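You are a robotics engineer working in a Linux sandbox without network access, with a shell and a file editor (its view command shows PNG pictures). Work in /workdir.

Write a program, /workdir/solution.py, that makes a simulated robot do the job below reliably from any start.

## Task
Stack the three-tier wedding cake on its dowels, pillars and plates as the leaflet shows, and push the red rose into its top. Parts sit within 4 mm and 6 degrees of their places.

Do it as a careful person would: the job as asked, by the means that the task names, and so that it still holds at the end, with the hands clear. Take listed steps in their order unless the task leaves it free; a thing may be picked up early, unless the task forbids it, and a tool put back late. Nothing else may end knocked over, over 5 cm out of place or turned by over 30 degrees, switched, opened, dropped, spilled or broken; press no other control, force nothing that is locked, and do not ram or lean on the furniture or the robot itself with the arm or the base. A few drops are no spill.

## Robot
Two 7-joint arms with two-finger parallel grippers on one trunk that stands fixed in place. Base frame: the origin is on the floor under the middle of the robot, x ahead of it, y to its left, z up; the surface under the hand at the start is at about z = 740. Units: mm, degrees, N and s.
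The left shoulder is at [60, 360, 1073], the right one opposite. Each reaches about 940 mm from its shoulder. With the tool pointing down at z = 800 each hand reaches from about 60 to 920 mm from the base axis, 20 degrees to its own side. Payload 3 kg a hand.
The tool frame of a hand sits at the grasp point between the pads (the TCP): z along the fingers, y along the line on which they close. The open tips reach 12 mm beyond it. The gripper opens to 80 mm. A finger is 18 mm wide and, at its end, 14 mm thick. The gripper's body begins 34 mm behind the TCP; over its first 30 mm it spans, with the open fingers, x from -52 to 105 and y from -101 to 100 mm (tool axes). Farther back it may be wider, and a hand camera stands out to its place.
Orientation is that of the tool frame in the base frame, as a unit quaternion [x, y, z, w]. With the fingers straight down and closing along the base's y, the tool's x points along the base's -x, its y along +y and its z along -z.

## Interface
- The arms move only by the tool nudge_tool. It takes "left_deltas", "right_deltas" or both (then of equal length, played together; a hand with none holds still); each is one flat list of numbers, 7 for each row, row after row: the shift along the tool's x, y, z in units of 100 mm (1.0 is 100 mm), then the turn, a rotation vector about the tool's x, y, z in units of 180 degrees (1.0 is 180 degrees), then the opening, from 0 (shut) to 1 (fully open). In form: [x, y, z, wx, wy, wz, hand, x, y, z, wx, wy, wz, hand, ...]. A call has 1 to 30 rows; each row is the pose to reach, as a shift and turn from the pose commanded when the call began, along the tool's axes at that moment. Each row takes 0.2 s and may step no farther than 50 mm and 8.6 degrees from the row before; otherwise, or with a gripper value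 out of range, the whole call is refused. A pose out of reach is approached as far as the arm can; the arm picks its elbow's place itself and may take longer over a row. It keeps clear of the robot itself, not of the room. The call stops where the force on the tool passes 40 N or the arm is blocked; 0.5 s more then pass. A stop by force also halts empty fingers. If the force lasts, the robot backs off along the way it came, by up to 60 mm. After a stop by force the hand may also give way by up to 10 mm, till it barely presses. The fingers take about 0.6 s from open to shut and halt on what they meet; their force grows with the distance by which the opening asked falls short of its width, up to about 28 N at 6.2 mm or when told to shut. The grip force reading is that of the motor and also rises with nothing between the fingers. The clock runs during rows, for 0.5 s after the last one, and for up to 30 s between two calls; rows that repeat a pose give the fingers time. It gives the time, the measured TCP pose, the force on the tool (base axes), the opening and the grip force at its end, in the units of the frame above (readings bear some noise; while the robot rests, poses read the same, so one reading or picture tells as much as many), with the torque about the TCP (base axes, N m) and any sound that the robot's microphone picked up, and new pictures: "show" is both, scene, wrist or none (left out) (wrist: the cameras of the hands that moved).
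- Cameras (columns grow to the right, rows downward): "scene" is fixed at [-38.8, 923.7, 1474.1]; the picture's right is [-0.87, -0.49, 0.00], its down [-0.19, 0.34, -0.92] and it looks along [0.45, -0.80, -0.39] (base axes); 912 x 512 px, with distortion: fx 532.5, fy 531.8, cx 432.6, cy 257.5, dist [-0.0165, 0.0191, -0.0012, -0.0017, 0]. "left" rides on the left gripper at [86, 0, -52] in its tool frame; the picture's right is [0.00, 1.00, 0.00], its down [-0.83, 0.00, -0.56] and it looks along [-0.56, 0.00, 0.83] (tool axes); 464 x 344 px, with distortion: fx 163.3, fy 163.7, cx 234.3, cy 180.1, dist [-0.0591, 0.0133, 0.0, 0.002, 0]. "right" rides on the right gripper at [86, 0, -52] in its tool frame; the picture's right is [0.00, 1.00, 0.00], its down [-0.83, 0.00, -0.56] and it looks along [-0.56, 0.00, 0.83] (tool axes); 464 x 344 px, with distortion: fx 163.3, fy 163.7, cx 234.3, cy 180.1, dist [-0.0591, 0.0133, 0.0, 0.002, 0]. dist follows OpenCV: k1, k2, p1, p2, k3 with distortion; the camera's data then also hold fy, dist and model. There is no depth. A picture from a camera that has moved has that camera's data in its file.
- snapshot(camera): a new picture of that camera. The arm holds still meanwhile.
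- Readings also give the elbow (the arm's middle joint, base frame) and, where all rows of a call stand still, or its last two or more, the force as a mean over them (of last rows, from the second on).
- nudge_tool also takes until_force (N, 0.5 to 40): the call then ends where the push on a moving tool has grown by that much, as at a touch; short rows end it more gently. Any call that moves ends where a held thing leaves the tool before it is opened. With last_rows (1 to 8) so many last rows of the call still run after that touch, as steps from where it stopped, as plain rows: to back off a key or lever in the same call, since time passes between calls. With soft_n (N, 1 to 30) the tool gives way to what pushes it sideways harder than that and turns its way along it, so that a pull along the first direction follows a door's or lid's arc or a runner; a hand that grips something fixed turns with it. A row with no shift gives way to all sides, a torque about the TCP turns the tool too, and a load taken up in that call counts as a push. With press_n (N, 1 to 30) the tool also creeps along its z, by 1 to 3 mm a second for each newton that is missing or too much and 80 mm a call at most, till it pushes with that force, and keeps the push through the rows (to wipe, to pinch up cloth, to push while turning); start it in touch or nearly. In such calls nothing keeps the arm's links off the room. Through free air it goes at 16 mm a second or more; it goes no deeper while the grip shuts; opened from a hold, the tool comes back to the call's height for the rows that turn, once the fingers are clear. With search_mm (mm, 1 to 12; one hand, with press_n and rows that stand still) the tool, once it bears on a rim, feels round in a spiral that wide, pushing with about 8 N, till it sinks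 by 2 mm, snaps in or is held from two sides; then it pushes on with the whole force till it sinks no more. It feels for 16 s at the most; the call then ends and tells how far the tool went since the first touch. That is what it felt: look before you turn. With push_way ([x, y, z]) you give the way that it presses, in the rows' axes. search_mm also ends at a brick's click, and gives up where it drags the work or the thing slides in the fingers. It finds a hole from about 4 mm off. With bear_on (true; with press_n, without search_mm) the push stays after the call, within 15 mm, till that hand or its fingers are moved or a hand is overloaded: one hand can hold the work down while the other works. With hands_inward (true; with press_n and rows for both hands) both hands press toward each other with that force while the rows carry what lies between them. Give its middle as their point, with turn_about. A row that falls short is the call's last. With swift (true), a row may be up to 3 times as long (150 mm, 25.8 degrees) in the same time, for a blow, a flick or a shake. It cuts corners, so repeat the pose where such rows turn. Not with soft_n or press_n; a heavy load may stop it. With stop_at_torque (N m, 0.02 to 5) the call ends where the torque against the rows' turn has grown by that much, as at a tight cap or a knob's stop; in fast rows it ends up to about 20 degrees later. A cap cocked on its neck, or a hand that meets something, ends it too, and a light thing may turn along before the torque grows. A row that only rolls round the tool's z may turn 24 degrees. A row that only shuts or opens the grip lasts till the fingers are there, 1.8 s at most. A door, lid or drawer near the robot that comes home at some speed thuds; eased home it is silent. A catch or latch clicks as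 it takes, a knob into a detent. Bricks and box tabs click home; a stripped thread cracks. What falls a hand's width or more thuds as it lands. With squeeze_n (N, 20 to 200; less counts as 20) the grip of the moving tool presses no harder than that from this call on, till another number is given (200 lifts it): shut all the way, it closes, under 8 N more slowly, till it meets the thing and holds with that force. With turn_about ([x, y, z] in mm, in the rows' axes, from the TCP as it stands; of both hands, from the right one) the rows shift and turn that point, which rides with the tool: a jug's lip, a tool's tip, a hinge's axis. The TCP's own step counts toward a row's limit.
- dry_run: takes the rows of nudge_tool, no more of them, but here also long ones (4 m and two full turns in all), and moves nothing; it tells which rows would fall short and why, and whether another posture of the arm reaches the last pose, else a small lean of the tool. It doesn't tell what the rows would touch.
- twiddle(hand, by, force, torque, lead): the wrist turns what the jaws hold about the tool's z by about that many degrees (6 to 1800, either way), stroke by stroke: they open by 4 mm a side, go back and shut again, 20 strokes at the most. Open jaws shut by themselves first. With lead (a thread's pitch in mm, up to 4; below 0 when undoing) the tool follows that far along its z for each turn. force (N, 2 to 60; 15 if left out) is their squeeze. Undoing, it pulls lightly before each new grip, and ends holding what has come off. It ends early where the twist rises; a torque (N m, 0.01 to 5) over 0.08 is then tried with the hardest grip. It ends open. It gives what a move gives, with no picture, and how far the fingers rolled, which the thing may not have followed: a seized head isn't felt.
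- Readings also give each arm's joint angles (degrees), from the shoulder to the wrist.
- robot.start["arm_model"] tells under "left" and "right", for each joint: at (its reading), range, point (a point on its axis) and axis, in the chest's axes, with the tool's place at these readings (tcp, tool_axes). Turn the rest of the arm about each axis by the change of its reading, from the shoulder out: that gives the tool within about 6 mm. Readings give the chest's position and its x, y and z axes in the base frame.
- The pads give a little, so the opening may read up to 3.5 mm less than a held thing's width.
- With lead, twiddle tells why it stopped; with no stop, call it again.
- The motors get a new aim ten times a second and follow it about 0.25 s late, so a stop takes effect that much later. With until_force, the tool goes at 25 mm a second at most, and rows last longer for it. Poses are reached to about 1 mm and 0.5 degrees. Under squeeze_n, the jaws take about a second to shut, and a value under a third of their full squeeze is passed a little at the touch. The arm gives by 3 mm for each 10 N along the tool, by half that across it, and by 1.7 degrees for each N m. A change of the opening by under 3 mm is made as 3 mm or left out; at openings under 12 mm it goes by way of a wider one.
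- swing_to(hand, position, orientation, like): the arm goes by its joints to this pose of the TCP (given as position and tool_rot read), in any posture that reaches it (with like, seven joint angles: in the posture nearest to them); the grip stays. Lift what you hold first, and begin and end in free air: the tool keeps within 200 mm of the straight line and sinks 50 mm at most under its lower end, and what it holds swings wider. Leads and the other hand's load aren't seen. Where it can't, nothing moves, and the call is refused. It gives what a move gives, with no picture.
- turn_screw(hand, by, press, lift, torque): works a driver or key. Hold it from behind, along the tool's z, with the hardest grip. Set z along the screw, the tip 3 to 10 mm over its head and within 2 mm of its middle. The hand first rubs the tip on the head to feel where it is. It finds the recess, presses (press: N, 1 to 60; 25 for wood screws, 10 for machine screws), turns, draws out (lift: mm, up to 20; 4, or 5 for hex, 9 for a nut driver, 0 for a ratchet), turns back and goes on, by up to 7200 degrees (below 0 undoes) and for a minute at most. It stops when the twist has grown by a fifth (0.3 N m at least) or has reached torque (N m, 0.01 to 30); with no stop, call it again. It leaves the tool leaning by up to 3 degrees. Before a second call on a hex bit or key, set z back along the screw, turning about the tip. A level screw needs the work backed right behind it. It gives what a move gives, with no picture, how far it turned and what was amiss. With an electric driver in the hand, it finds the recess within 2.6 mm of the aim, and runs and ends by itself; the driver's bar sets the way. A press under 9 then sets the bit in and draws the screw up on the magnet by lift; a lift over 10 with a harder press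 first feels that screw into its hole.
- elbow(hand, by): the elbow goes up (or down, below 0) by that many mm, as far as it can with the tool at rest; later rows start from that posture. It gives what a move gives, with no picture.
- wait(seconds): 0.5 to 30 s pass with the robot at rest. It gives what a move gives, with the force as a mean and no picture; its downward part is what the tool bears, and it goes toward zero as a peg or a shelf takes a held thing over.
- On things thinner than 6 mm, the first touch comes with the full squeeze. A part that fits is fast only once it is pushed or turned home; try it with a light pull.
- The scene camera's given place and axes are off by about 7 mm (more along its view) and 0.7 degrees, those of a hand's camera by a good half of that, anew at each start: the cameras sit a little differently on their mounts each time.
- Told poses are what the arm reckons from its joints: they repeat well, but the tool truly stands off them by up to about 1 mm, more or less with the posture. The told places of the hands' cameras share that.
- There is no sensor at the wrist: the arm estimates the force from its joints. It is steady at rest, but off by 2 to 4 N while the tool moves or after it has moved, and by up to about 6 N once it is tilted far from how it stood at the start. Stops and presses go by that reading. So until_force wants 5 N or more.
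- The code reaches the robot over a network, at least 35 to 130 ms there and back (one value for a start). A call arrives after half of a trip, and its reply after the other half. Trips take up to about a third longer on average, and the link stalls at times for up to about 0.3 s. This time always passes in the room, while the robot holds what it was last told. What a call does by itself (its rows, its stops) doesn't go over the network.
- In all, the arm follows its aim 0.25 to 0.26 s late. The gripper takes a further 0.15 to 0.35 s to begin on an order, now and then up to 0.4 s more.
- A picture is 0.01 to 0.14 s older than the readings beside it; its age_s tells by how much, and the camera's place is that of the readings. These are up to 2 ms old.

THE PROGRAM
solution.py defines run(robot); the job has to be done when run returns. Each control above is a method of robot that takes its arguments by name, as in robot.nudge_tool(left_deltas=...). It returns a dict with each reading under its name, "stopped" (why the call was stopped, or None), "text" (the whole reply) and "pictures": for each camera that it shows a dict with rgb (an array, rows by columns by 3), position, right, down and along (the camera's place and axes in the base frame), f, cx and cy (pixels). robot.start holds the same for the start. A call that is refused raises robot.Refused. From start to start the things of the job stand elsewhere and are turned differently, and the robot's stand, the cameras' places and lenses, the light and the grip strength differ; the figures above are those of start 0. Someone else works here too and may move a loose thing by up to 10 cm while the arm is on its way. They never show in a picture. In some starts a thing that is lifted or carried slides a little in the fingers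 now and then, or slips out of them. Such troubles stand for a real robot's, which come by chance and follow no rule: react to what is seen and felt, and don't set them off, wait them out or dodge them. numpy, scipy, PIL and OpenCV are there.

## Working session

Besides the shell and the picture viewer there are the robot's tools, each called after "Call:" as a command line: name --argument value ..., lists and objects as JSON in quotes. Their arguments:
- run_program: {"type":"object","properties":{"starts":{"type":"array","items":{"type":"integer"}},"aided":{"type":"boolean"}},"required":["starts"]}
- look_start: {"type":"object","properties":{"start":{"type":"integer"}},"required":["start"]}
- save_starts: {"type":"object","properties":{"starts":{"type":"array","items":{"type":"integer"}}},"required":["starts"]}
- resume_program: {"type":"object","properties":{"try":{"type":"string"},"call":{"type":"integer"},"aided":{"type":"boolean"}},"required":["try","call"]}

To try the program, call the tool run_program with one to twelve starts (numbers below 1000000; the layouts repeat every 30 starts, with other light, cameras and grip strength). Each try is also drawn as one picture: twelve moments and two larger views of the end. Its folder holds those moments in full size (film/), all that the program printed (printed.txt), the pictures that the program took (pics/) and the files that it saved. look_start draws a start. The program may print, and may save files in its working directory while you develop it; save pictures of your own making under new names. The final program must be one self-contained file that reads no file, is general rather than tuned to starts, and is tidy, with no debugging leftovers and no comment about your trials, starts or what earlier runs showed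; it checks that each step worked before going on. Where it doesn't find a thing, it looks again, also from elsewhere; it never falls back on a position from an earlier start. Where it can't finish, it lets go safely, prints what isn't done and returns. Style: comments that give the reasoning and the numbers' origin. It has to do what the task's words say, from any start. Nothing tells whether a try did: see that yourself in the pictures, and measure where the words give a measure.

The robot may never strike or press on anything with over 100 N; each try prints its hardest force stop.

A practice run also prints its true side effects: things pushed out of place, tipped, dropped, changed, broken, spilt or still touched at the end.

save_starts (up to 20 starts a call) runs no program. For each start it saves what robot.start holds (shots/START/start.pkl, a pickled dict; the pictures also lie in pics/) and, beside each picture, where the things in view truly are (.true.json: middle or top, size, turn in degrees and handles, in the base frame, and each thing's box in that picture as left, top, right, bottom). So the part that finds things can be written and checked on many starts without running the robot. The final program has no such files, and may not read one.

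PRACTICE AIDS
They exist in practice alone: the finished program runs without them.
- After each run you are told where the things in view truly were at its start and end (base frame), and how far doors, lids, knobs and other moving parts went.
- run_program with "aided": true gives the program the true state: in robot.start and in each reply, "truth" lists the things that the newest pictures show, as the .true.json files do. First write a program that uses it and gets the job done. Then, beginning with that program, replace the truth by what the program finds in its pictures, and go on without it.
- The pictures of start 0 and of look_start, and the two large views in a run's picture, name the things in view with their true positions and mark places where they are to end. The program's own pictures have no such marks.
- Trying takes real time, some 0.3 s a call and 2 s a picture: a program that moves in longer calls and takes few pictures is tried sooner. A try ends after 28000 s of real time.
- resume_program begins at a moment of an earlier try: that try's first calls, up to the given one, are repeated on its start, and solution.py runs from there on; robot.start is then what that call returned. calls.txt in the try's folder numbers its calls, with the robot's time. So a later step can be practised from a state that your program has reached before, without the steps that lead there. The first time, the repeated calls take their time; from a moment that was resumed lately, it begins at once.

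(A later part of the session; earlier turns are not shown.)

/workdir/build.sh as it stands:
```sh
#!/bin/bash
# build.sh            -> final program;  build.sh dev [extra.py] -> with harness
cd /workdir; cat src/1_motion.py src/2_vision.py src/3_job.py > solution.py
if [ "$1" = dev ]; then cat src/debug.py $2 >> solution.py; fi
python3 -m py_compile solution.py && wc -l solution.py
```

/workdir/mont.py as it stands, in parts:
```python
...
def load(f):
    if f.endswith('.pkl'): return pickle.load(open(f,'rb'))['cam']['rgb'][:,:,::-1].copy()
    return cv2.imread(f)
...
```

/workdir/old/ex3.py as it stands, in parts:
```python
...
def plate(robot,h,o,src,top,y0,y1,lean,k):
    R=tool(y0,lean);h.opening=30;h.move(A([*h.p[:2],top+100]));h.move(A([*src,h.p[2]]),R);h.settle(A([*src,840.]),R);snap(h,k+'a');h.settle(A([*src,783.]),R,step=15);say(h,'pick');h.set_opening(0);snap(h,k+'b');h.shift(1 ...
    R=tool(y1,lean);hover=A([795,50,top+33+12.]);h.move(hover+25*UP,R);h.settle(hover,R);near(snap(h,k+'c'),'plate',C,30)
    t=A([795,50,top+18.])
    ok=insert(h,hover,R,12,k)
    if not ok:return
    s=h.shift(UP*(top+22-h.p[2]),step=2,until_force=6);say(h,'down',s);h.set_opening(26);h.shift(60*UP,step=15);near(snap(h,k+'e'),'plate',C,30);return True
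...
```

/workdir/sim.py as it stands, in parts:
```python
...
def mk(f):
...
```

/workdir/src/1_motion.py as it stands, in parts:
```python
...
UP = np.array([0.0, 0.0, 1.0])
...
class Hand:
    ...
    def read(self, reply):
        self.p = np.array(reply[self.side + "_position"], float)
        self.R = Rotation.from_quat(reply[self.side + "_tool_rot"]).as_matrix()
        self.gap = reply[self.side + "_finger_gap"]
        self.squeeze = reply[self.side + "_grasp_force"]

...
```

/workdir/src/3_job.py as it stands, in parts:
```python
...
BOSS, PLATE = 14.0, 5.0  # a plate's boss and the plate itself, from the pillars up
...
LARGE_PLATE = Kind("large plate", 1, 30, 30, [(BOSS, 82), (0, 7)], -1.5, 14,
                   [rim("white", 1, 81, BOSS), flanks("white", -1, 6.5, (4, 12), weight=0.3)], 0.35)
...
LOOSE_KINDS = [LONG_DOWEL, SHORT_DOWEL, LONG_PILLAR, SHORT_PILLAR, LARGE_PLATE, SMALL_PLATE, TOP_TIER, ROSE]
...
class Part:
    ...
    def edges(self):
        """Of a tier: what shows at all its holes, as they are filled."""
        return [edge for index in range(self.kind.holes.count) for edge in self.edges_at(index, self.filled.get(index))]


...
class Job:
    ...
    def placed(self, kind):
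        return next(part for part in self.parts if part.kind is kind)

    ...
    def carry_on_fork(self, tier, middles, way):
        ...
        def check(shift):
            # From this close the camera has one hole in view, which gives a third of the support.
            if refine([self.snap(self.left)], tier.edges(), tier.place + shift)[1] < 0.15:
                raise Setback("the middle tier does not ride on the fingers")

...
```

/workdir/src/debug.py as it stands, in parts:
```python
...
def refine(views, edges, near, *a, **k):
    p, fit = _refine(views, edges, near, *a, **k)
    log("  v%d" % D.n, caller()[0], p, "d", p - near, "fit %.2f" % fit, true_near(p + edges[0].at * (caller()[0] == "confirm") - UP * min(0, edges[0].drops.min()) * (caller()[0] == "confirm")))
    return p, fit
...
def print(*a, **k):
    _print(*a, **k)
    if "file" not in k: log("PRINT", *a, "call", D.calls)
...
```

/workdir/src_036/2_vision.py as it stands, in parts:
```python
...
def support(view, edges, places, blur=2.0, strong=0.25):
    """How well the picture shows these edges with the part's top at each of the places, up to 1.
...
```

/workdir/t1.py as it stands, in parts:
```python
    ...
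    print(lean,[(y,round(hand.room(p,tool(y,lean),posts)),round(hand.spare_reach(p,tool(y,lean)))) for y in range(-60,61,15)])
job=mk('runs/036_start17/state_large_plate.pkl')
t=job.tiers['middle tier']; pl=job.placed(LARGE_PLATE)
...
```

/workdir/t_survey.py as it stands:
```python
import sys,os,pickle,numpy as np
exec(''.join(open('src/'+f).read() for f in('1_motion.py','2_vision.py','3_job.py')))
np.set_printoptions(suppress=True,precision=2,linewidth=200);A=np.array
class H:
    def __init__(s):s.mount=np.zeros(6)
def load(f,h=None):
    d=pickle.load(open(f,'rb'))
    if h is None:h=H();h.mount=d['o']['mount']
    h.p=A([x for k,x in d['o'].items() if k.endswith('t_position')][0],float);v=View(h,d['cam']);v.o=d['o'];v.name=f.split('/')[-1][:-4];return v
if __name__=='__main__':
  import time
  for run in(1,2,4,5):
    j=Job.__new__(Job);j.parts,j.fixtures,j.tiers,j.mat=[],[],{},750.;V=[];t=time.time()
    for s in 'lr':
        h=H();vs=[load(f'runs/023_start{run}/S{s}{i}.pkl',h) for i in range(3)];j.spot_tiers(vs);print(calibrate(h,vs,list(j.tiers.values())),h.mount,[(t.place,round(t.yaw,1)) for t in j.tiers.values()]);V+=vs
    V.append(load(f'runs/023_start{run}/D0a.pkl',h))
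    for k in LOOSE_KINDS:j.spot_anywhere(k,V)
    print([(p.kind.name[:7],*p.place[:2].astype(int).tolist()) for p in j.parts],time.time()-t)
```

```bash
cd /workdir; cat src/debug.py; cat lib.py; cat sim.py; cat lg.sh; ls runs | tail -30; ls runs/036_start17* | head -100
```

```text
# ===== development harness =====
import pickle, sys, time, copy, traceback
np.set_printoptions(suppress=True, precision=1, linewidth=220)
A = np.array
class D: grip0 = 0; n = 0; clock = 0; truth = None; calls = 0; job = None; last = None
def log(*a):
    with open("log.txt", "a") as f: print("%.0f" % D.clock, *a, file=f)
def caller(k=2):
    f = sys._getframe(k); names = []
    while f and len(names) < 4:
        if f.f_code.co_name not in ("look", "<listcomp>", "wrapped", "<lambda>", "<genexpr>"): names.append(f.f_code.co_name)
        f = f.f_back
    return names
def true_near(p, r=45):
    ts = [t for t in D.truth or [] if apart(A(t["centre"]), p) < r and abs(t["foot_top_z"][1] - p[2]) < 25]
    ts.sort(key=lambda t: apart(A(t["centre"]), p) + abs(t["foot_top_z"][1] - p[2]))
    return ts and "T[%s %s y%.0f t%d z%s]" % (ts[0]["name"], A(ts[0]["centre"][:2]), ts[0]["yaw"], ts[0]["tilt"], A(ts[0]["foot_top_z"])) or ""
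class Spy:
    def __init__(s, robot): s.robot, s.start, s.Refused = robot, robot.start, robot.Refused
    def __getattr__(s, k): return getattr(s.robot, k)
    def nudge_tool(s, **k):
        D.calls += 1; o = s.robot.nudge_tool(**k); D.clock = o["clock"]; D.last = o
        for key in o:
            if "sound" in key or "heard" in key: log("  SOUND", caller(4)[:3], o[key])
        if o["stopped"]: log("  stop", caller(4)[:3], o["stopped"][:90], o["left_contact_force"], o["right_contact_force"])
        return o
    def snapshot(s, camera):
        D.calls += 1; o = s.robot.snapshot(camera=camera); D.truth = o.get("truth"); D.n += 1
        if camera != "scene":
            h = D.job.left if camera == "left" else D.job.right
            for g in D.job.hands:
                if g.load and D.truth:
                    top = g.p + g.load.kind.grip * UP
                    ts = [t for t in D.truth if apart(A(t["centre"]), top) < 15 and abs(t["foot_top_z"][1] - top[2]) < 25]
                    if ts: log("    held", ts[0]["name"], "off", A([*ts[0]["centre"][:2], ts[0]["foot_top_z"][1]]) - top, "tilt", ts[0]["tilt"])
            name = "v%03d_%s" % (D.n, caller(3)[0])
            pickle.dump(dict(cam=o["pictures"][camera], o={camera + "_position": h.p, "mount": h.mount, "truth": D.truth, "gap": h.gap, "other": (D.job.other(h).p, D.job.other(h).R)}), open(name + ".pkl", "wb"))
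        return o
_refine = refine
def refine(views, edges, near, *a, **k):
    p, fit = _refine(views, edges, near, *a, **k)
    log("  v%d" % D.n, caller()[0], p, "d", p - near, "fit %.2f" % fit, true_near(p + edges[0].at * (caller()[0] == "confirm") - UP * min(0, edges[0].drops.min()) * (caller()[0] == "confirm")))
    return p, fit
_send = send
def send(paths, **k):
    r = _send(paths, **k)
    if r and "fell short" in r:
        log("  SHORT", caller()[:4], [(h.p, h.p - p[-1][0], round(angle_between(h.R, p[-1][1]), 1), q(h)) for h, p in paths.items()], D.last["text"][:300].split("clock")[0])
    return r
_calibrate = calibrate
def calibrate(hand, views, tiers):
    ok = _calibrate(hand, views, tiers); log("calib", hand.side, ok, hand.mount, [(t.place, round(t.yaw, 1)) for t in tiers]); return ok
def spy(name, show):
    f = getattr(Job, name)
    def wrapped(self, *a, **k):
        r = f(self, *a, **k); s = show(self, r, *a)
        if s: log(s)
        return r
    setattr(Job, name, wrapped)
def q(h): return A(D.last[h.side + "_joint angles"]).round().astype(int)
spy("plan", lambda s, r, *a: "plan %s %s %s lean %d yaws %.0f %.0f call %d" % (r[0].kind.name, r[0].place, r[1].side, *r[2:], D.calls))
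spy("pick", lambda s, r, h, *a: setattr(D, "grip0", h.grip) or "  picked gap %.1f F %.1f q %s" % (h.gap, h.squeeze, q(h)))
spy("carry", lambda s, r, h, *a: "  carried %s gap %.1f F %.1f q %s" % (h.p, h.gap, h.squeeze, q(h)))
spy("feel_down", lambda s, r, h, z: not r and "  felt at %s lag %.1f goal %.1f" % (h.p, h.p[2] - h.aim[0][2], z))
spy("lower", lambda s, r, h, z: not r and "  lower stopped at %s goal %.1f" % (h.p, z))
spy("press_home", lambda s, r, h, p: "  pressed home " + p.kind.name)
spy("release", lambda s, r, h: abs(h.grip - D.grip0) > 0.01 and "  grip was %.1f" % h.grip)
spy("peg_yaw", lambda s, r, *a: "  v%d pegs %.1f fit %.2f %s" % (D.n, *r, true_near(a[2] + 30 * UP)))
spy("spot", lambda s, r, k, *a: "spot %s missing %d %s" % (k.name, s.missing(k), [p.place[:2].round().tolist() for p in s.parts if p.kind is k]))
_print = print
def print(*a, **k):
    _print(*a, **k)
    if "file" not in k: log("PRINT", *a, "call", D.calls)
def save_state(job, name):
    st = dict(mat=job.mat, fixtures=job.fixtures, far=job.far, mounts=[h.mount for h in job.hands], calls=D.calls,
              parts=[(p.kind.name, p.place, p.yaw, p.loose, {i: k.name for i, k in p.filled.items()}) for p in job.parts])
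    pickle.dump(st, open("state_%s.pkl" % name.replace(" ", "_"), "wb"))
def load_state(job, st):
    K = {k.name: k for k in LOOSE_KINDS + [BOTTOM_TIER, MIDDLE_TIER]}
    job.mat, job.fixtures, job.far = st["mat"], [f for f in st["fixtures"] if f[3] < 1000], st.get("far", 914)
    for h, m in zip(job.hands, st["mounts"]): h.mount = m; h.opening = min(80, h.gap)
    for n, place, yaw, loose, filled in st["parts"]:
        p = Part(K[n], place, yaw); p.loose = loose; p.filled = {i: K[k] for i, k in filled.items()}; job.parts.append(p)
        if K[n].holes: job.tiers[n] = p
_Jinit = Job.__init__
def _init(self, robot):
    _Jinit(self, robot); D.job = self
    if STATE: load_state(self, STATE)
Job.__init__ = _init
_steps = Job.steps
def _dsteps(self):
    st = (CUSTOM(self) if CUSTOM else _steps(self))[FIRST:LAST]
    def wrap_step(name, f):
        def g(*a):
            try: f(*a)
            except Exception as e:
                if not isinstance(e, (GiveUp, Setback)): log(traceback.format_exc())
                raise
            save_state(self, name)
        return g
    return [(n, wrap_step(n, f), *a) for n, f, *a in st]
Job.steps = _dsteps
_run = run
STATE = CUSTOM = FIRST = LAST = None
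def run(robot):
    if STATE:
        robot.start = {**robot.start, **robot.wait(seconds=0.5)}; D.calls = STATE["calls"] + 1
    t = time.process_time()
    try: _run(Spy(robot))
    except Exception: log(traceback.format_exc()); _print(traceback.format_exc()[-600:])
    log("end cpu %.0f calls %d pics %d" % (time.process_time() - t, D.calls, D.n))
exec(open('t_survey.py').read().split("if __name__")[0])
import glob
def L(run,n): return load(glob.glob(f'runs/{run}*/v{n:03d}*')[0])
def overlay(v,circles,k=3,crop=None,half=110):
    im=cv2.cvtColor((255*(v.grey/255).clip(0,1)**.8).astype(np.uint8),cv2.COLOR_GRAY2BGR)
    c=v.project(A(crop if crop is not None else circles[0][0],float)).astype(int);o=(c-half).clip(0,A(v.SIZE)-2*half)
    im=cv2.resize(im[o[1]:o[1]+2*half,o[0]:o[0]+2*half],None,fx=k,fy=k,interpolation=cv2.INTER_CUBIC)
    for p,r in circles:
        for u in v.project(A(p,float)+ring(36 if r>8 else 12,r,0)): cv2.circle(im,tuple(((u-o+.5)*k).astype(int).tolist()),1,(0,0,255),-1)
    return im[::-1,::-1].copy()
# offline planning with a saved state
exec(open('lib.py').read())
class FR:
    start=pickle.load(open('shots/0/start.pkl','rb'))
def mk(f):
    st=pickle.load(open(f,'rb')); job=Job(FR)
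    K = {k.name: k for k in LOOSE_KINDS + [BOTTOM_TIER, MIDDLE_TIER]}
    job.mat, job.fixtures, job.far = st["mat"], [f for f in st["fixtures"] if f[3] < 1000], st.get("far", 914)
    for n, place, yaw, loose, filled in st["parts"]:
        p = Part(K[n], place, yaw); p.loose = loose; p.filled = {i: K[k] for i, k in filled.items()}; job.parts.append(p)
        if K[n].holes: job.tiers[n] = p
    return job
#!/bin/bash
grep -v '^[0-9]* spot' runs/$1*/log.txt | sed 's/np.float64//g; s/array//g; s/ T\[bottom.*//; s/ cake / /; s/separator //; s/the force on the tool changed by as much as was asked;[a-z ]*/FORCE /; s/; the commanded pose is now the//'"; s/'play', //; s/'attempt', //; s/stopped in //" | cut -c1-190
031_start10
031_start11
031_start12
031_start9
032_start11
032_start12
032_start13
032_start9
033_start9
034_start9
035_start9
036_start14
036_start15
036_start16
036_start17
036_start18
036_start19
036_start20
036_start21
036_start22
036_start7
037_start16
037_start17
038_start16
038_start17
039_start17
039_start18
039_start22
040_start17
040_start18
calls.txt
film
film.png
log.txt
pics
printed.txt
solution.py
state_large_plate.pkl
state_long_dowels.pkl
state_long_pillars.pkl
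state_middle_tier.pkl
state_short_dowels.pkl
state_short_pillars.pkl
state_small_plate.pkl
state_survey_of_the_table.pkl
v001_tour.pkl
v002_tour.pkl
v003_tour.pkl
v004_tour.pkl
v005_tour.pkl
v006_tour.pkl
v007_tour.pkl
v008_tour.pkl
v009_inspect.pkl
v010_pick.pkl
v011_fit_dowel_or_pillar.pkl
v012_confirm.pkl
v013_inspect.pkl
v014_pick.pkl
v015_fit_dowel_or_pillar.pkl
v016_confirm.pkl
v017_inspect.pkl
v018_pick.pkl
v019_fit_dowel_or_pillar.pkl
v020_confirm.pkl
v021_inspect.pkl
v022_pick.pkl
v023_fit_dowel_or_pillar.pkl
v024_confirm.pkl
v025_inspect.pkl
v026_inspect.pkl
v027_pick.pkl
v028_fit_dowel_or_pillar.pkl
v029_confirm.pkl
v030_inspect.pkl
v031_inspect.pkl
v032_pick.pkl
v033_fit_dowel_or_pillar.pkl
v034_confirm.pkl
v035_inspect.pkl
v036_inspect.pkl
v037_pick.pkl
v038_fit_dowel_or_pillar.pkl
v039_confirm.pkl
v040_inspect.pkl
v041_inspect.pkl
v042_pick.pkl
v043_fit_dowel_or_pillar.pkl
v044_confirm.pkl
v045_inspect.pkl
v046_inspect.pkl
v047_pick.pkl
v048_fit_plate.pkl
v049_confirm.pkl
v050_fit_middle_tier.pkl
v051_fit_middle_tier.pkl
v052_fit_middle_tier.pkl
v053_fit_middle_tier.pkl
v054_fit_middle_tier.pkl
v055_fit_middle_tier.pkl
v056_fit_middle_tier.pkl
v057_fit_middle_tier.pkl
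v058_inspect.pkl
v059_pick.pkl
v060_fit_dowel_or_pillar.pkl
v061_confirm.pkl
v062_inspect.pkl
v063_pick.pkl
v064_fit_dowel_or_pillar.pkl
v065_confirm.pkl
v066_inspect.pkl
v067_pick.pkl
v068_fit_dowel_or_pillar.pkl
v069_confirm.pkl
v070_inspect.pkl
v071_inspect.pkl
v072_pick.pkl
v073_fit_dowel_or_pillar.pkl
v074_confirm.pkl
v075_inspect.pkl
v076_inspect.pkl
v077_pick.pkl
v078_fit_dowel_or_pillar.pkl
v079_confirm.pkl
v080_inspect.pkl
v081_inspect.pkl
v082_pick.pkl
v083_fit_dowel_or_pillar.pkl
v084_confirm.pkl
v085_inspect.pkl
```

```bash
cd /workdir; cat t_survey.py; ./lg.sh 036_start14 | grep -n -i -B2 -A22 "Done: large plate"; grep -n "fit_middle_tier" -A45 src_036/3_job.py | sed -n 1,70p
```

```text
import sys,os,pickle,numpy as np
exec(''.join(open('src/'+f).read() for f in('1_motion.py','2_vision.py','3_job.py')))
np.set_printoptions(suppress=True,precision=2,linewidth=200);A=np.array
class H:
    def __init__(s):s.mount=np.zeros(6)
def load(f,h=None):
    d=pickle.load(open(f,'rb'))
    if h is None:h=H();h.mount=d['o']['mount']
    h.p=A([x for k,x in d['o'].items() if k.endswith('t_position')][0],float);v=View(h,d['cam']);v.o=d['o'];v.name=f.split('/')[-1][:-4];return v
if __name__=='__main__':
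  import time
  for run in(1,2,4,5):
    j=Job.__new__(Job);j.parts,j.fixtures,j.tiers,j.mat=[],[],{},750.;V=[];t=time.time()
    for s in 'lr':
        h=H();vs=[load(f'runs/023_start{run}/S{s}{i}.pkl',h) for i in range(3)];j.spot_tiers(vs);print(calibrate(h,vs,list(j.tiers.values())),h.mount,[(t.place,round(t.yaw,1)) for t in j.tiers.values()]);V+=vs
    V.append(load(f'runs/023_start{run}/D0a.pkl',h))
    for k in LOOSE_KINDS:j.spot_anywhere(k,V)
    print([(p.kind.name[:7],*p.place[:2].astype(int).tolist()) for p in j.parts],time.time()-t)
87-326   v48 pegs 44.5 fit 0.61 T[large plate [796.  50.] y-87 t0 z[919. 951.]]
88-339   v49 confirm [794.2  50.5 922. ] d [-1.1  0.4  0. ] fit 0.35 T[large plate [795.  50.] y-89 t0 z[891. 921.]]
89:339 PRINT Done: large plate call 222
90-349   v50 fit_middle_tier [795.   51.7 922. ] d [-0.4  1.5  0. ] fit 0.62 T[large plate [795.  50.] y-89 t0 z[891. 921.]]
91-352   v51 measure_tier [699.9 320.5 843.7] d [-0.5  0.1 -1. ] fit 1.00 T[middle tier [700. 320.] y-90 t0 z[772. 844.]]
92-359   v52 measure_tier [700.1 321.  845.1] d [0.2 0.5 0.5] fit 1.00 T[middle tier [700. 320.] y-90 t0 z[772. 844.]]
93-416 PRINT Done: middle tier call 268
94-416 plan short dowel [ 780.  -114.   840.8] right lean 35 yaws 22 30 call 268
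95-420   v58 inspect [ 778.7 -115.3  840.8] d [-1.3 -1.3  0. ] fit 0.99 T[short dowel [ 780. -115.] y-90 t0 z[754. 840.]]
96-422   v59 pick [ 778.4 -115.8  840.8] d [-0.4 -0.5  0. ] fit 0.98 T[short dowel [ 780. -115.] y-90 t0 z[754. 840.]]
97-427   picked gap 8.0 F 27.4 q [ 17  44   3 100   8   1 -12]
98-432   carried [ 830.    52.4 1074.4] gap 8.0 F 27.8 q [28 48  1 59  0 38 -2]
99-432     held short dowel off [ 1.   0.6 -1.4] tilt 1
100-432   v60 measure_tier [795.1  52.  979.3] d [-0.2 -1.7 -0.6] fit 0.71 T[middle tier [795.  51.] y-92 t0 z[907. 979.]]
101-446   v61 confirm [794.1  51.5 980. ] d [-1.  -0.5  0. ] fit 0.94 T[short dowel [829.  51.] y-79 t0 z[ 923. 1009.]]
102-446   v61 measure_tier [794.7  52.  979.8] d [-0.4  0.  -0.1] fit 0.82 T[middle tier [795.  52.] y-92 t0 z[907. 979.]]
103-446 plan short dowel [ 828.  -114.   840.8] right lean 30 yaws 38 30 call 289
104-449   v62 inspect [ 829.  -115.8  840.8] d [ 1.  -1.8  0. ] fit 0.96 T[short dowel [ 830. -115.] y-90 t0 z[754. 840.]]
105-452   v63 pick [ 828.2 -116.1  840.8] d [-0.9 -0.3  0. ] fit 0.95 T[short dowel [ 830. -115.] y-90 t0 z[754. 840.]]
106-457   picked gap 8.0 F 27.7 q [  9  52  11  82  10  19 -33]
107-462   carried [ 778.9   82.3 1075.2] gap 7.8 F 27.6 q [30 42  2 65 -3 42  3]
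108-462     held short dowel off [ 0.1  0.7 -1.2] tilt 0
109-462   v64 measure_tier [795.   51.8 979.2] d [ 0.3 -0.2 -0.8] fit 0.98 T[middle tier [795.  52.] y-92 t0 z[907. 979.]]
110-475   v65 confirm [794.3  51.4 980. ] d [-0.7 -0.4  0. ] fit 0.99 T[short dowel [779.  82.] y-100 t0 z[ 923. 1009.]]
111-475   v65 measure_tier [794.5  51.4 979.5] d [-0.5 -0.4 -0.5] fit 0.98 T[middle tier [795.  52.] y-92 t0 z[907. 979.]]
477:    def fit_middle_tier(self):
478-        tier, plate = self.tiers[MIDDLE_TIER.name], self.placed(LARGE_PLATE)
479-        height = MIDDLE_TIER.length
480-        self.way_back = self.leave_fork
481-        middles = {}
482-        for hand in self.hands:
483-            yaw, lean = FORK[hand.side]
484-            hand.opening = FORK_GAP
485-            p, R = self.fork_pose(hand, tier.place + 40 * UP, -15)
486-            self.travel(hand, lifted(p - 65 * heading(yaw), self.mat + 270), tool(yaw, lean))
487-            hand.roll(-180 * hand.sign)
488-            if hand is self.left:
489-                plate.place, fit = refine([self.look(hand, *self.fork_pose(hand, plate.place + 60 * UP, -15))], LARGE_PLATE.edges, plate.place, 4.0)
490-            self.measure_tier(tier, self.look(hand, p, R))
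491-            middles[hand] = tier.place - height * UP
492-        go({hand: [self.fork_pose(hand, middle + 28 * UP, -6)] for hand, middle in middles.items()}, step=25)
493-        self.fork(middles, -6, -7, 8)
494-        self.fork(middles, 8, 0, 4)
495-        self.fork(middles, 9, 14, 3)
496-        self.snap(self.left)
497-        way = plate.place - BOSS * UP - middles[self.left]
498-        self.fork(middles, 9, 78, 10)
499-        self.fork(middles, 9, way[2] + 41, 15)
500-        seats = {hand: middle + way for hand, middle in middles.items()}
501-        self.fork(seats, 9, 41, 15)
502-        self.fork(seats, 9, 23, 5)
503-        self.snap(self.left)
504-        overhang = np.sqrt(LARGE_PLATE.radius ** 2 - (FORK_GAP / 2) ** 2) - np.sqrt(MIDDLE_TIER.radius ** 2 - (FORK_GAP / 2) ** 2)
505-        for hand in (self.right, self.left):
506-            lean = np.radians(FORK[hand.side][1])
507-            for depth in (7, 5, 3, 1, -3):
508-                rise = 1.5 + min(18 * np.sin(lean), (overhang + depth) * np.tan(lean))
509-                aside = min(3.0, 0.5 * (9 - depth)) if hand is self.right else 0.0
510-                hand.move(*self.fork_pose(hand, seats[hand] + rise * UP, depth, aside), step=1.5, hold=2)
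511-            hand.move(*self.fork_pose(hand, seats[hand] + rise * UP, -20, aside), step=8)
512-            self.snap(self.left)
513-        go({hand: [self.fork_pose(hand, seat + 125 * UP, -40)] for hand, seat in seats.items()})
514-        tier.place, tier.loose = seats[self.left] + height * UP, False
515-        seen = hole_pattern(self.snap(self.left), MIDDLE_TIER.holes, tier.place[2])
516-        self.leave_fork()
517-        if not seen or apart(seen[0], tier.place) > 4:
518-            raise GiveUp("the middle tier does not sit on its boss")
519-        tier.place, tier.yaw = seen
520-
521-    def leave_fork(self):
522-        self.way_back = None
--
576:                ("middle tier", self.persist, self.fit_middle_tier),
577-                ("short dowels", self.fit_all, MIDDLE_TIER, "dowel"),
578-                ("short pillars", self.fit_all, MIDDLE_TIER, "pillar"),
579-                ("small plate", self.persist, self.fit_plate, MIDDLE_TIER),
580-                ("top tier", self.persist, self.fit_top_tier),
581-                ("rose", self.persist, self.fit_rose)]
582-
583-
584-def run(robot):
585-    job = Job(robot)
586-    steps = job.steps()
587-    for number, (name, step, *args) in enumerate(steps):
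588-        try:
589-            step(*args)
590-        except (GiveUp, Setback, robot.Refused) as trouble:
591-            print("Gave up: %s. Not done: %s." % (trouble, ", ".join(name for name, *_ in steps[number:])))
592-            break
593-        print("Done: %s" % name)
594-    for hand in job.hands:
595-        job.park(hand)
```

```bash
cd /workdir; cat > t3.py <<'E'
exec(open('sim.py').read())
import re
for run in sorted(glob.glob('runs/036_*')):
    r=run[5:]
    job=mk(run+'/state_large_plate.pkl'); tier=job.tiers['middle tier']; plate=job.placed(LARGE_PLATE)
    fs=sorted(glob.glob(run+'/v*_fit_middle_tier.pkl'))
    vs=[load(f) for f in fs]
    way=plate.place-BOSS*UP-(tier.place-72*UP)
    out=[]
    for v,shift in ((vs[3],12*UP),(vs[4],way+21*UP)):
        p,f=refine([v],tier.edges(),tier.place+shift)
        p2,f2=refine([v],tier.edges(),tier.place+shift,height=6)
        p3,f3=refine([v],tier.edges(),tier.place+shift-12*UP)
        out.append('%s %.2f | %s %.2f | low %.2f'%(p-tier.place-shift,f,p2-tier.place-shift,f2,f3))
    print(r,len(fs),*out,sep='   ')
E
python3 t3.py
cat > t4.py <<'E'
exec(open('sim.py').read())
for run in sorted(glob.glob('runs/036_*')):
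    job=mk(run+'/state_survey_of_the_table.pkl'); st=pickle.load(open(run+'/state_survey_of_the_table.pkl','rb'))
    vs=[load(f) for f in sorted(glob.glob(run+'/v00[1-8]_tour.pkl'))]
    for i,v in enumerate(vs): v.hand.mount=st['mounts'][i//4]
    out=[]
    for k in LOOSE_KINDS:
        ps=[p for p in job.parts if p.kind is k]
        out.append('%s %.2f'%(k.name[:7],min(np.sort([support(v,k.edges,p.place[None],2.5) for v in vs],0)[-2:].mean() for p in ps)))
    print(run[5:],*out)
E
python3 t4.py
```

```text
036_start14   8   [0.65 0.35 0.  ] 0.36 | [-0.85 -2.55 -1.7 ] 0.41 | low 0.01   [-0.35 -0.85  0.  ] 0.40 | [-0.95 -2.3  -0.8 ] 0.40 | low -0.00
036_start15   8   [ 0.8  -1.35  0.  ] 0.33 | [-1.85 -5.05 -1.85] 0.33 | low 0.01   [1.2 0.5 0. ] 0.33 | [-0.85 -2.35 -1.35] 0.33 | low 0.01
036_start16   8   [-0.15 -4.15  0.  ] 0.33 | [-2.   -7.15 -1.5 ] 0.33 | low 0.00   [1.   2.35 0.  ] 0.33 | [-1.3  -0.95 -1.65] 0.33 | low 0.00
036_start17   8   [-0.35 -1.35  0.  ] 0.54 | [-0.35 -0.8   0.35] 0.54 | low -0.01   [-0.15 -3.    0.  ] 0.39 | [ 1.   -1.05  1.3 ] 0.51 | low 0.01
036_start18   8   [-2.65 -3.2   0.  ] 0.43 | [-1.3  -0.95  1.35] 0.51 | low 0.01   [-0.85 -2.15  0.  ] 0.48 | [ 0.  -0.5  1. ] 0.48 | low 0.00
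036_start19   8   [-0.35 -1.65  0.  ] 0.41 | [ 0.55 -0.3   0.7 ] 0.45 | low 0.01   [-2. -4.  0.] 0.38 | [-0.15 -1.45  1.35] 0.42 | low 0.00
036_start20   8   [0.15 1.35 0.  ] 0.48 | [-0.15  0.8  -0.35] 0.48 | low -0.02   [ 0.15 -1.85  0.  ] 0.42 | [ 0.35 -1.    0.35] 0.42 | low -0.00
036_start21   8   [ 0.65 -1.5   0.  ] 0.40 | [ 0.65 -1.5   0.  ] 0.40 | low -0.00   [-0.35 -3.5   0.  ] 0.42 | [ 0.35 -1.95  0.85] 0.40 | low -0.00
036_start22   8   [ 0.5 -1.   0. ] 0.48 | [ 0.5 -1.   0. ] 0.48 | low 0.01   [-2.2 -2.5  0. ] 0.48 | [-1.15 -0.7   1.  ] 0.48 | low 0.00
036_start7   8   [-0.85 -1.65  0.  ] 0.24 | [-2.15 -3.85 -1.  ] 0.24 | low -0.01   [-1.85 -3.35  0.  ] 0.24 | [-0.8  -1.3   0.85] 0.24 | low -0.00
036_start14 long do 0.84 short d 0.92 long pi 0.77 short p 0.84 large p 0.75 small p 0.66 top tie 0.79 rose 0.95
036_start15 long do 0.87 short d 0.90 long pi 0.78 short p 0.83 large p 0.71 small p 0.63 top tie 0.77 rose 0.97
036_start16 long do 0.93 short d 0.94 long pi 0.79 short p 0.86 large p 0.76 small p 0.72 top tie 0.86 rose 0.98
036_start17 long do 0.92 short d 0.93 long pi 0.81 short p 0.86 large p 0.78 small p 0.69 top tie 0.82 rose 0.97
036_start18 long do 0.92 short d 0.93 long pi 0.79 short p 0.85 large p 0.74 small p 0.70 top tie 0.66 rose 0.99
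036_start19 long do 0.93 short d 0.95 long pi 0.82 short p 0.85 large p 0.76 small p 0.75 top tie 0.79 rose 0.96
036_start20 long do 0.89 short d 0.93 long pi 0.81 short p 0.85 large p 0.76 small p 0.68 top tie 0.74 rose 0.96
036_start21 long do 0.92 short d 0.94 long pi 0.80 short p 0.86 large p 0.79 small p 0.78 top tie 0.83 rose 0.94
036_start22 long do 0.92 short d 0.89 long pi 0.78 short p 0.85 large p 0.75 small p 0.73 top tie 0.83 rose 0.96
036_start7 long do 0.92 short d 0.92 long pi 0.81 short p 0.86 large p 0.79 small p 0.72 top tie 0.86 rose 0.96
```

```bash
cd /workdir; sed -i 's/tier.place + shift)\[1\] < 0.15/tier.place + shift)[1] < 0.12/' src/3_job.py; ./build.sh dev
```

```text
1298 solution.py
```

Call:
run_program --starts '[17,23,24,25,26,27]' --aided true

```text
start 17: the program ran to its end; ended at 796 s after 566 calls; force stops 0; side effects: none; picture: runs/041_start17/film.png
truly, at the start (base frame, mm): bottom cake tier middle [795.0, 50.0, 796.0], turned -90.0 degrees; long cake dowel middle [630.0, -115.0, 814.0], turned -90.0 degrees; long cake pillar middle [697.0, -115.0, 780.0], turned -90.0 degrees; long cake dowel middle [630.0, -163.0, 814.0], turned -90.0 degrees; long cake pillar middle [697.0, -177.0, 780.0], turned -90.0 degrees; long cake dowel middle [630.0, -211.0, 814.0], turned -90.0 degrees; long cake pillar middle [697.0, -239.0, 780.0], turned -90.0 degrees; long cake dowel middle [630.0, -259.0, 814.0], turned -90.0 degrees; long cake pillar middle [697.0, -301.0, 780.0], turned -90.0 degrees; large separator plate middle [830.0, -255.0, 765.0], turned -90.0 degrees; middle cake tier middle [700.0, 320.0, 808.0], turned -90.0 degrees; short cake dowel middle [780.0, -115.0, 797.0], turned -90.0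 degrees; short cake pillar middle [630.0, 110.0, 772.0], turned -90.0 degrees; short cake dowel middle [830.0, -115.0, 797.0], turned -90.0 degrees; short cake pillar middle [630.0, 50.0, 772.0], turned -90.0 degrees; short cake dowel middle [880.0, -115.0, 797.0], turned -90.0 degrees
truly, at the end (base frame, mm): bottom cake tier middle [795.0, 50.0, 796.0], turned -90.0 degrees; long cake pillar middle [833.0, 14.0, 872.0], turned -90.0 degrees; long cake pillar middle [833.0, 87.0, 872.0], turned -75.0 degrees; long cake pillar middle [759.0, 14.0, 872.0], turned -69.0 degrees; long cake pillar middle [759.0, 87.0, 872.0], turned -83.0 degrees; large separator plate middle [797.0, 51.0, 906.0], turned -90.0 degrees; middle cake tier middle [796.0, 51.0, 943.0], turned -89.0 degrees; short cake pillar middle [830.0, 51.0, 1001.0], turned -91.0 degrees; short cake pillar middle [779.0, 21.0, 1001.0], turned -82.0 degrees; short cake pillar middle [779.0, 80.0, 1001.0], turned -82.0 degrees; small separator plate middle [796.0, 51.0, 1028.0], turned -89.0 degrees; top cake tier middle [796.0, 51.0, 1056.0], turned -90.0 degrees; large red sugar rose middle [797.0, 51.0, 1087.0], turned -67.0 degrees
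Done: survey of the table
Done: long dowels
Done: long pillars
Done: large plate
Done: middle tier
Done: short dowels
Done: short pillars
Setback: the small plate is no longer where it was
Done: small plate
Done: top tier
Done: rose

start 23: the program ran to its end; ended at 695 s after 417 calls; force stops 0; side effects: none; picture: runs/041_start23/film.png
truly, at the start (base frame, mm): bottom cake tier middle [795.0, 50.0, 796.0], turned -90.0 degrees; long cake dowel middle [630.0, -115.0, 814.0], turned -90.0 degrees; long cake pillar middle [697.0, -115.0, 780.0], turned -90.0 degrees; long cake dowel middle [630.0, -163.0, 814.0], turned -90.0 degrees; long cake pillar middle [697.0, -177.0, 780.0], turned -90.0 degrees; long cake dowel middle [630.0, -211.0, 814.0], turned -90.0 degrees; long cake pillar middle [697.0, -239.0, 780.0], turned -90.0 degrees; long cake dowel middle [630.0, -259.0, 814.0], turned -90.0 degrees; long cake pillar middle [697.0, -301.0, 780.0], turned -90.0 degrees; large separator plate middle [830.0, -255.0, 765.0], turned -90.0 degrees; middle cake tier middle [700.0, 320.0, 808.0], turned -90.0 degrees; short cake dowel middle [780.0, -115.0, 797.0], turned -90.0 degrees; short cake pillar middle [630.0, 110.0, 772.0], turned -90.0 degrees; short cake dowel middle [830.0, -115.0, 797.0], turned -90.0 degrees; short cake pillar middle [630.0, 50.0, 772.0], turned -90.0 degrees; short cake dowel middle [880.0, -115.0, 797.0], turned -90.0 degrees
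truly, at the end (base frame, mm): bottom cake tier middle [795.0, 50.0, 796.0], turned -90.0 degrees; long cake pillar middle [832.0, 13.0, 872.0], turned -90.0 degrees; long cake pillar middle [757.0, 14.0, 872.0], turned -68.0 degrees; long cake pillar middle [758.0, 87.0, 872.0], turned -90.0 degrees; large separator plate middle [795.0, 50.0, 906.0], turned -90.0 degrees; middle cake tier middle [703.0, 324.0, 808.0], turned -89.0 degrees; short cake dowel middle [780.0, -115.0, 797.0], turned -90.0 degrees; short cake pillar middle [630.0, 110.0, 772.0], turned -90.0 degrees; short cake dowel middle [830.0, -115.0, 797.0], turned -90.0 degrees; short cake pillar middle [630.0, 50.0, 772.0], turned -90.0 degrees; short cake dowel middle [880.0, -115.0, 797.0], turned -90.0 degrees; short cake pillar middle [630.0, -10.0, 772.0], turned -90.0 degrees; small separator plate middle [860.0, 375.0, 765.0], turned -90.0 degrees; top cake tier middle [865.0, 240.0, 777.0], turned -90.0 degrees; large red sugar rose middle [631.0, -314.0, 783.0], turned -90.0 degrees
Done: survey of the table
Done: long dowels
Done: long pillars
Done: large plate
Setback: the middle tier does not ride on the fingers
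Setback: the middle tier does not ride on the fingers
Setback: the middle tier does not ride on the fingers
Setback: the middle tier does not ride on the fingers
Setback: the middle tier does not ride on the fingers
Gave up: five attempts failed. Not done: middle tier, short dowels, short pillars, small plate, top tier, rose.

start 24: the program ran to its end; ended at 810 s after 550 calls; force stops 0; side effects: none; picture: runs/041_start24/film.png
truly, at the start (base frame, mm): bottom cake tier middle [795.0, 50.0, 796.0], turned -90.0 degrees; long cake dowel middle [630.0, -115.0, 814.0], turned -90.0 degrees; long cake pillar middle [697.0, -115.0, 780.0], turned -90.0 degrees; long cake dowel middle [630.0, -163.0, 814.0], turned -90.0 degrees; long cake pillar middle [697.0, -177.0, 780.0], turned -90.0 degrees; long cake dowel middle [630.0, -211.0, 814.0], turned -90.0 degrees; long cake pillar middle [697.0, -239.0, 780.0], turned -90.0 degrees; long cake dowel middle [630.0, -259.0, 814.0], turned -90.0 degrees; long cake pillar middle [697.0, -301.0, 780.0], turned -90.0 degrees; large separator plate middle [830.0, -255.0, 765.0], turned -90.0 degrees; middle cake tier middle [700.0, 320.0, 808.0], turned -90.0 degrees; short cake dowel middle [780.0, -115.0, 797.0], turned -90.0 degrees; short cake pillar middle [630.0, 110.0, 772.0], turned -90.0 degrees; short cake dowel middle [830.0, -115.0, 797.0], turned -90.0 degrees; short cake pillar middle [630.0, 50.0, 772.0], turned -90.0 degrees; short cake dowel middle [880.0, -115.0, 797.0], turned -90.0 degrees
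truly, at the end (base frame, mm): bottom cake tier middle [795.0, 50.0, 796.0], turned -90.0 degrees; long cake pillar middle [833.0, 13.0, 872.0], turned -90.0 degrees; long cake pillar middle [833.0, 87.0, 872.0], turned -74.0 degrees; long cake pillar middle [759.0, 14.0, 872.0], turned -68.0 degrees; long cake pillar middle [759.0, 87.0, 872.0], turned -90.0 degrees; large separator plate middle [797.0, 51.0, 906.0], turned -90.0 degrees; middle cake tier middle [797.0, 51.0, 943.0], turned -89.0 degrees; short cake pillar middle [831.0, 51.0, 1001.0], turned -91.0 degrees; short cake pillar middle [780.0, 21.0, 1001.0], turned -82.0 degrees; short cake pillar middle [780.0, 80.0, 1001.0], turned -82.0 degrees; small separator plate middle [797.0, 51.0, 1028.0], turned -90.0 degrees; top cake tier middle [798.0, 51.0, 1056.0], turned -91.0 degrees; large red sugar rose middle [797.0, 51.0, 1087.0], turned -68.0 degrees
Done: survey of the table
Done: long dowels
Done: long pillars
Done: large plate
Done: middle tier
Done: short dowels
Done: short pillars
Done: small plate
Done: top tier
Done: rose

start 25: the program ran to its end; ended at 775 s after 546 calls; force stops 0; side effects: none; picture: runs/041_start25/film.png
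truly, at the start (base frame, mm): bottom cake tier middle [795.0, 50.0, 796.0], turned -90.0 degrees; long cake dowel middle [630.0, -115.0, 814.0], turned -90.0 degrees; long cake pillar middle [697.0, -115.0, 780.0], turned -90.0 degrees; long cake dowel middle [630.0, -163.0, 814.0], turned -90.0 degrees; long cake pillar middle [697.0, -177.0, 780.0], turned -90.0 degrees; long cake dowel middle [630.0, -211.0, 814.0], turned -90.0 degrees; long cake pillar middle [697.0, -239.0, 780.0], turned -90.0 degrees; long cake dowel middle [630.0, -259.0, 814.0], turned -90.0 degrees; long cake pillar middle [697.0, -301.0, 780.0], turned -90.0 degrees; large separator plate middle [830.0, -255.0, 765.0], turned -90.0 degrees; middle cake tier middle [700.0, 320.0, 808.0], turned -90.0 degrees; short cake dowel middle [780.0, -115.0, 797.0], turned -90.0 degrees; short cake pillar middle [630.0, 110.0, 772.0], turned -90.0 degrees; short cake dowel middle [830.0, -115.0, 797.0], turned -90.0 degrees; short cake pillar middle [630.0, 50.0, 772.0], turned -90.0 degrees; short cake dowel middle [880.0, -115.0, 797.0], turned -90.0 degrees
truly, at the end (base frame, mm): bottom cake tier middle [795.0, 50.0, 796.0], turned -90.0 degrees; long cake pillar middle [833.0, 14.0, 872.0], turned -89.0 degrees; long cake pillar middle [833.0, 87.0, 872.0], turned -74.0 degrees; long cake pillar middle [759.0, 14.0, 872.0], turned -67.0 degrees; long cake pillar middle [759.0, 87.0, 872.0], turned -83.0 degrees; large separator plate middle [796.0, 51.0, 906.0], turned -90.0 degrees; middle cake tier middle [796.0, 51.0, 943.0], turned -91.0 degrees; short cake pillar middle [831.0, 51.0, 1001.0], turned -90.0 degrees; short cake pillar middle [780.0, 22.0, 1001.0], turned -82.0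 degrees; short cake pillar middle [780.0, 81.0, 1001.0], turned -82.0 degrees; small separator plate middle [797.0, 51.0, 1028.0], turned -90.0 degrees; top cake tier middle [798.0, 51.0, 1056.0], turned -90.0 degrees; large red sugar rose middle [798.0, 51.0, 1087.0], turned -68.0 degrees
Done: survey of the table
Done: long dowels
Done: long pillars
Done: large plate
Done: middle tier
Done: short dowels
Done: short pillars
Done: small plate
Done: top tier
Done: rose

start 26: the program ran to its end; ended at 784 s after 552 calls; force stops 0; side effects: none; picture: runs/041_start26/film.png
truly, at the start (base frame, mm): bottom cake tier middle [795.0, 50.0, 796.0], turned -90.0 degrees; long cake dowel middle [630.0, -115.0, 814.0], turned -90.0 degrees; long cake pillar middle [697.0, -115.0, 780.0], turned -90.0 degrees; long cake dowel middle [630.0, -163.0, 814.0], turned -90.0 degrees; long cake pillar middle [697.0, -177.0, 780.0], turned -90.0 degrees; long cake dowel middle [630.0, -211.0, 814.0], turned -90.0 degrees; long cake pillar middle [697.0, -239.0, 780.0], turned -90.0 degrees; long cake dowel middle [630.0, -259.0, 814.0], turned -90.0 degrees; long cake pillar middle [697.0, -301.0, 780.0], turned -90.0 degrees; large separator plate middle [830.0, -255.0, 765.0], turned -90.0 degrees; middle cake tier middle [700.0, 320.0, 808.0], turned -90.0 degrees; short cake dowel middle [780.0, -115.0, 797.0], turned -90.0 degrees; short cake pillar middle [630.0, 110.0, 772.0], turned -90.0 degrees; short cake dowel middle [830.0, -115.0, 797.0], turned -90.0 degrees; short cake pillar middle [630.0, 50.0, 772.0], turned -90.0 degrees; short cake dowel middle [880.0, -115.0, 797.0], turned -90.0 degrees
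truly, at the end (base frame, mm): bottom cake tier middle [795.0, 50.0, 796.0], turned -90.0 degrees; long cake pillar middle [833.0, 14.0, 872.0], turned -90.0 degrees; long cake pillar middle [833.0, 88.0, 872.0], turned -67.0 degrees; long cake pillar middle [759.0, 14.0, 872.0], turned -66.0 degrees; long cake pillar middle [759.0, 88.0, 872.0], turned -82.0 degrees; large separator plate middle [796.0, 51.0, 906.0], turned -90.0 degrees; middle cake tier middle [796.0, 51.0, 943.0], turned -89.0 degrees; short cake pillar middle [830.0, 51.0, 1001.0], turned -90.0 degrees; short cake pillar middle [780.0, 21.0, 1001.0], turned -82.0 degrees; short cake pillar middle [779.0, 80.0, 1001.0], turned -82.0 degrees; small separator plate middle [796.0, 51.0, 1028.0], turned -89.0 degrees; top cake tier middle [796.0, 50.0, 1056.0], turned -90.0 degrees; large red sugar rose middle [797.0, 51.0, 1087.0], turned -69.0 degrees
Done: survey of the table
Done: long dowels
Done: long pillars
Done: large plate
Done: middle tier
Done: short dowels
Done: short pillars
Done: small plate
Done: top tier
Done: rose

start 27: the program ran to its end; ended at 646 s after 407 calls; force stops 0; side effects: none; picture: runs/041_start27/film.png
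truly, at the start (base frame, mm): bottom cake tier middle [795.0, 50.0, 796.0], turned -90.0 degrees; long cake dowel middle [630.0, -115.0, 814.0], turned -90.0 degrees; long cake pillar middle [697.0, -115.0, 780.0], turned -90.0 degrees; long cake dowel middle [630.0, -163.0, 814.0], turned -90.0 degrees; long cake pillar middle [697.0, -177.0, 780.0], turned -90.0 degrees; long cake dowel middle [630.0, -211.0, 814.0], turned -90.0 degrees; long cake pillar middle [697.0, -239.0, 780.0], turned -90.0 degrees; long cake dowel middle [630.0, -259.0, 814.0], turned -90.0 degrees; long cake pillar middle [697.0, -301.0, 780.0], turned -90.0 degrees; large separator plate middle [830.0, -255.0, 765.0], turned -90.0 degrees; middle cake tier middle [700.0, 320.0, 808.0], turned -90.0 degrees; short cake dowel middle [780.0, -115.0, 797.0], turned -90.0 degrees; short cake pillar middle [630.0, 110.0, 772.0], turned -90.0 degrees; short cake dowel middle [830.0, -115.0, 797.0], turned -90.0 degrees; short cake pillar middle [630.0, 50.0, 772.0], turned -90.0 degrees; short cake dowel middle [880.0, -115.0, 797.0], turned -90.0 degrees
truly, at the end (base frame, mm): bottom cake tier middle [795.0, 50.0, 796.0], turned -90.0 degrees; long cake pillar middle [832.0, 14.0, 872.0], turned -90.0 degrees; long cake pillar middle [759.0, 13.0, 872.0], turned -68.0 degrees; long cake pillar middle [759.0, 87.0, 872.0], turned -83.0 degrees; large separator plate middle [795.0, 50.0, 906.0], turned -89.0 degrees; middle cake tier middle [701.0, 324.0, 808.0], turned -89.0 degrees; short cake dowel middle [780.0, -115.0, 797.0], turned -90.0 degrees; short cake pillar middle [630.0, 110.0, 772.0], turned -90.0 degrees; short cake dowel middle [830.0, -115.0, 797.0], turned -90.0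 degrees; short cake pillar middle [630.0, 50.0, 772.0], turned -90.0 degrees; short cake dowel middle [880.0, -115.0, 797.0], turned -90.0 degrees; short cake pillar middle [630.0, -10.0, 772.0], turned -90.0 degrees; small separator plate middle [860.0, 375.0, 765.0], turned -90.0 degrees; top cake tier middle [865.0, 240.0, 777.0], turned -90.0 degrees; large red sugar rose middle [631.0, -314.0, 783.0], turned -90.0 degrees
Done: survey of the table
Done: long dowels
Done: long pillars
Done: large plate
Setback: the middle tier does not ride on the fingers
Setback: the middle tier does not ride on the fingers
Setback: the middle tier does not ride on the fingers
Setback: the middle tier does not ride on the fingers
Setback: the middle tier does not ride on the fingers
Gave up: five attempts failed. Not done: middle tier, short dowels, short pillars, small plate, top tier, rose.
```

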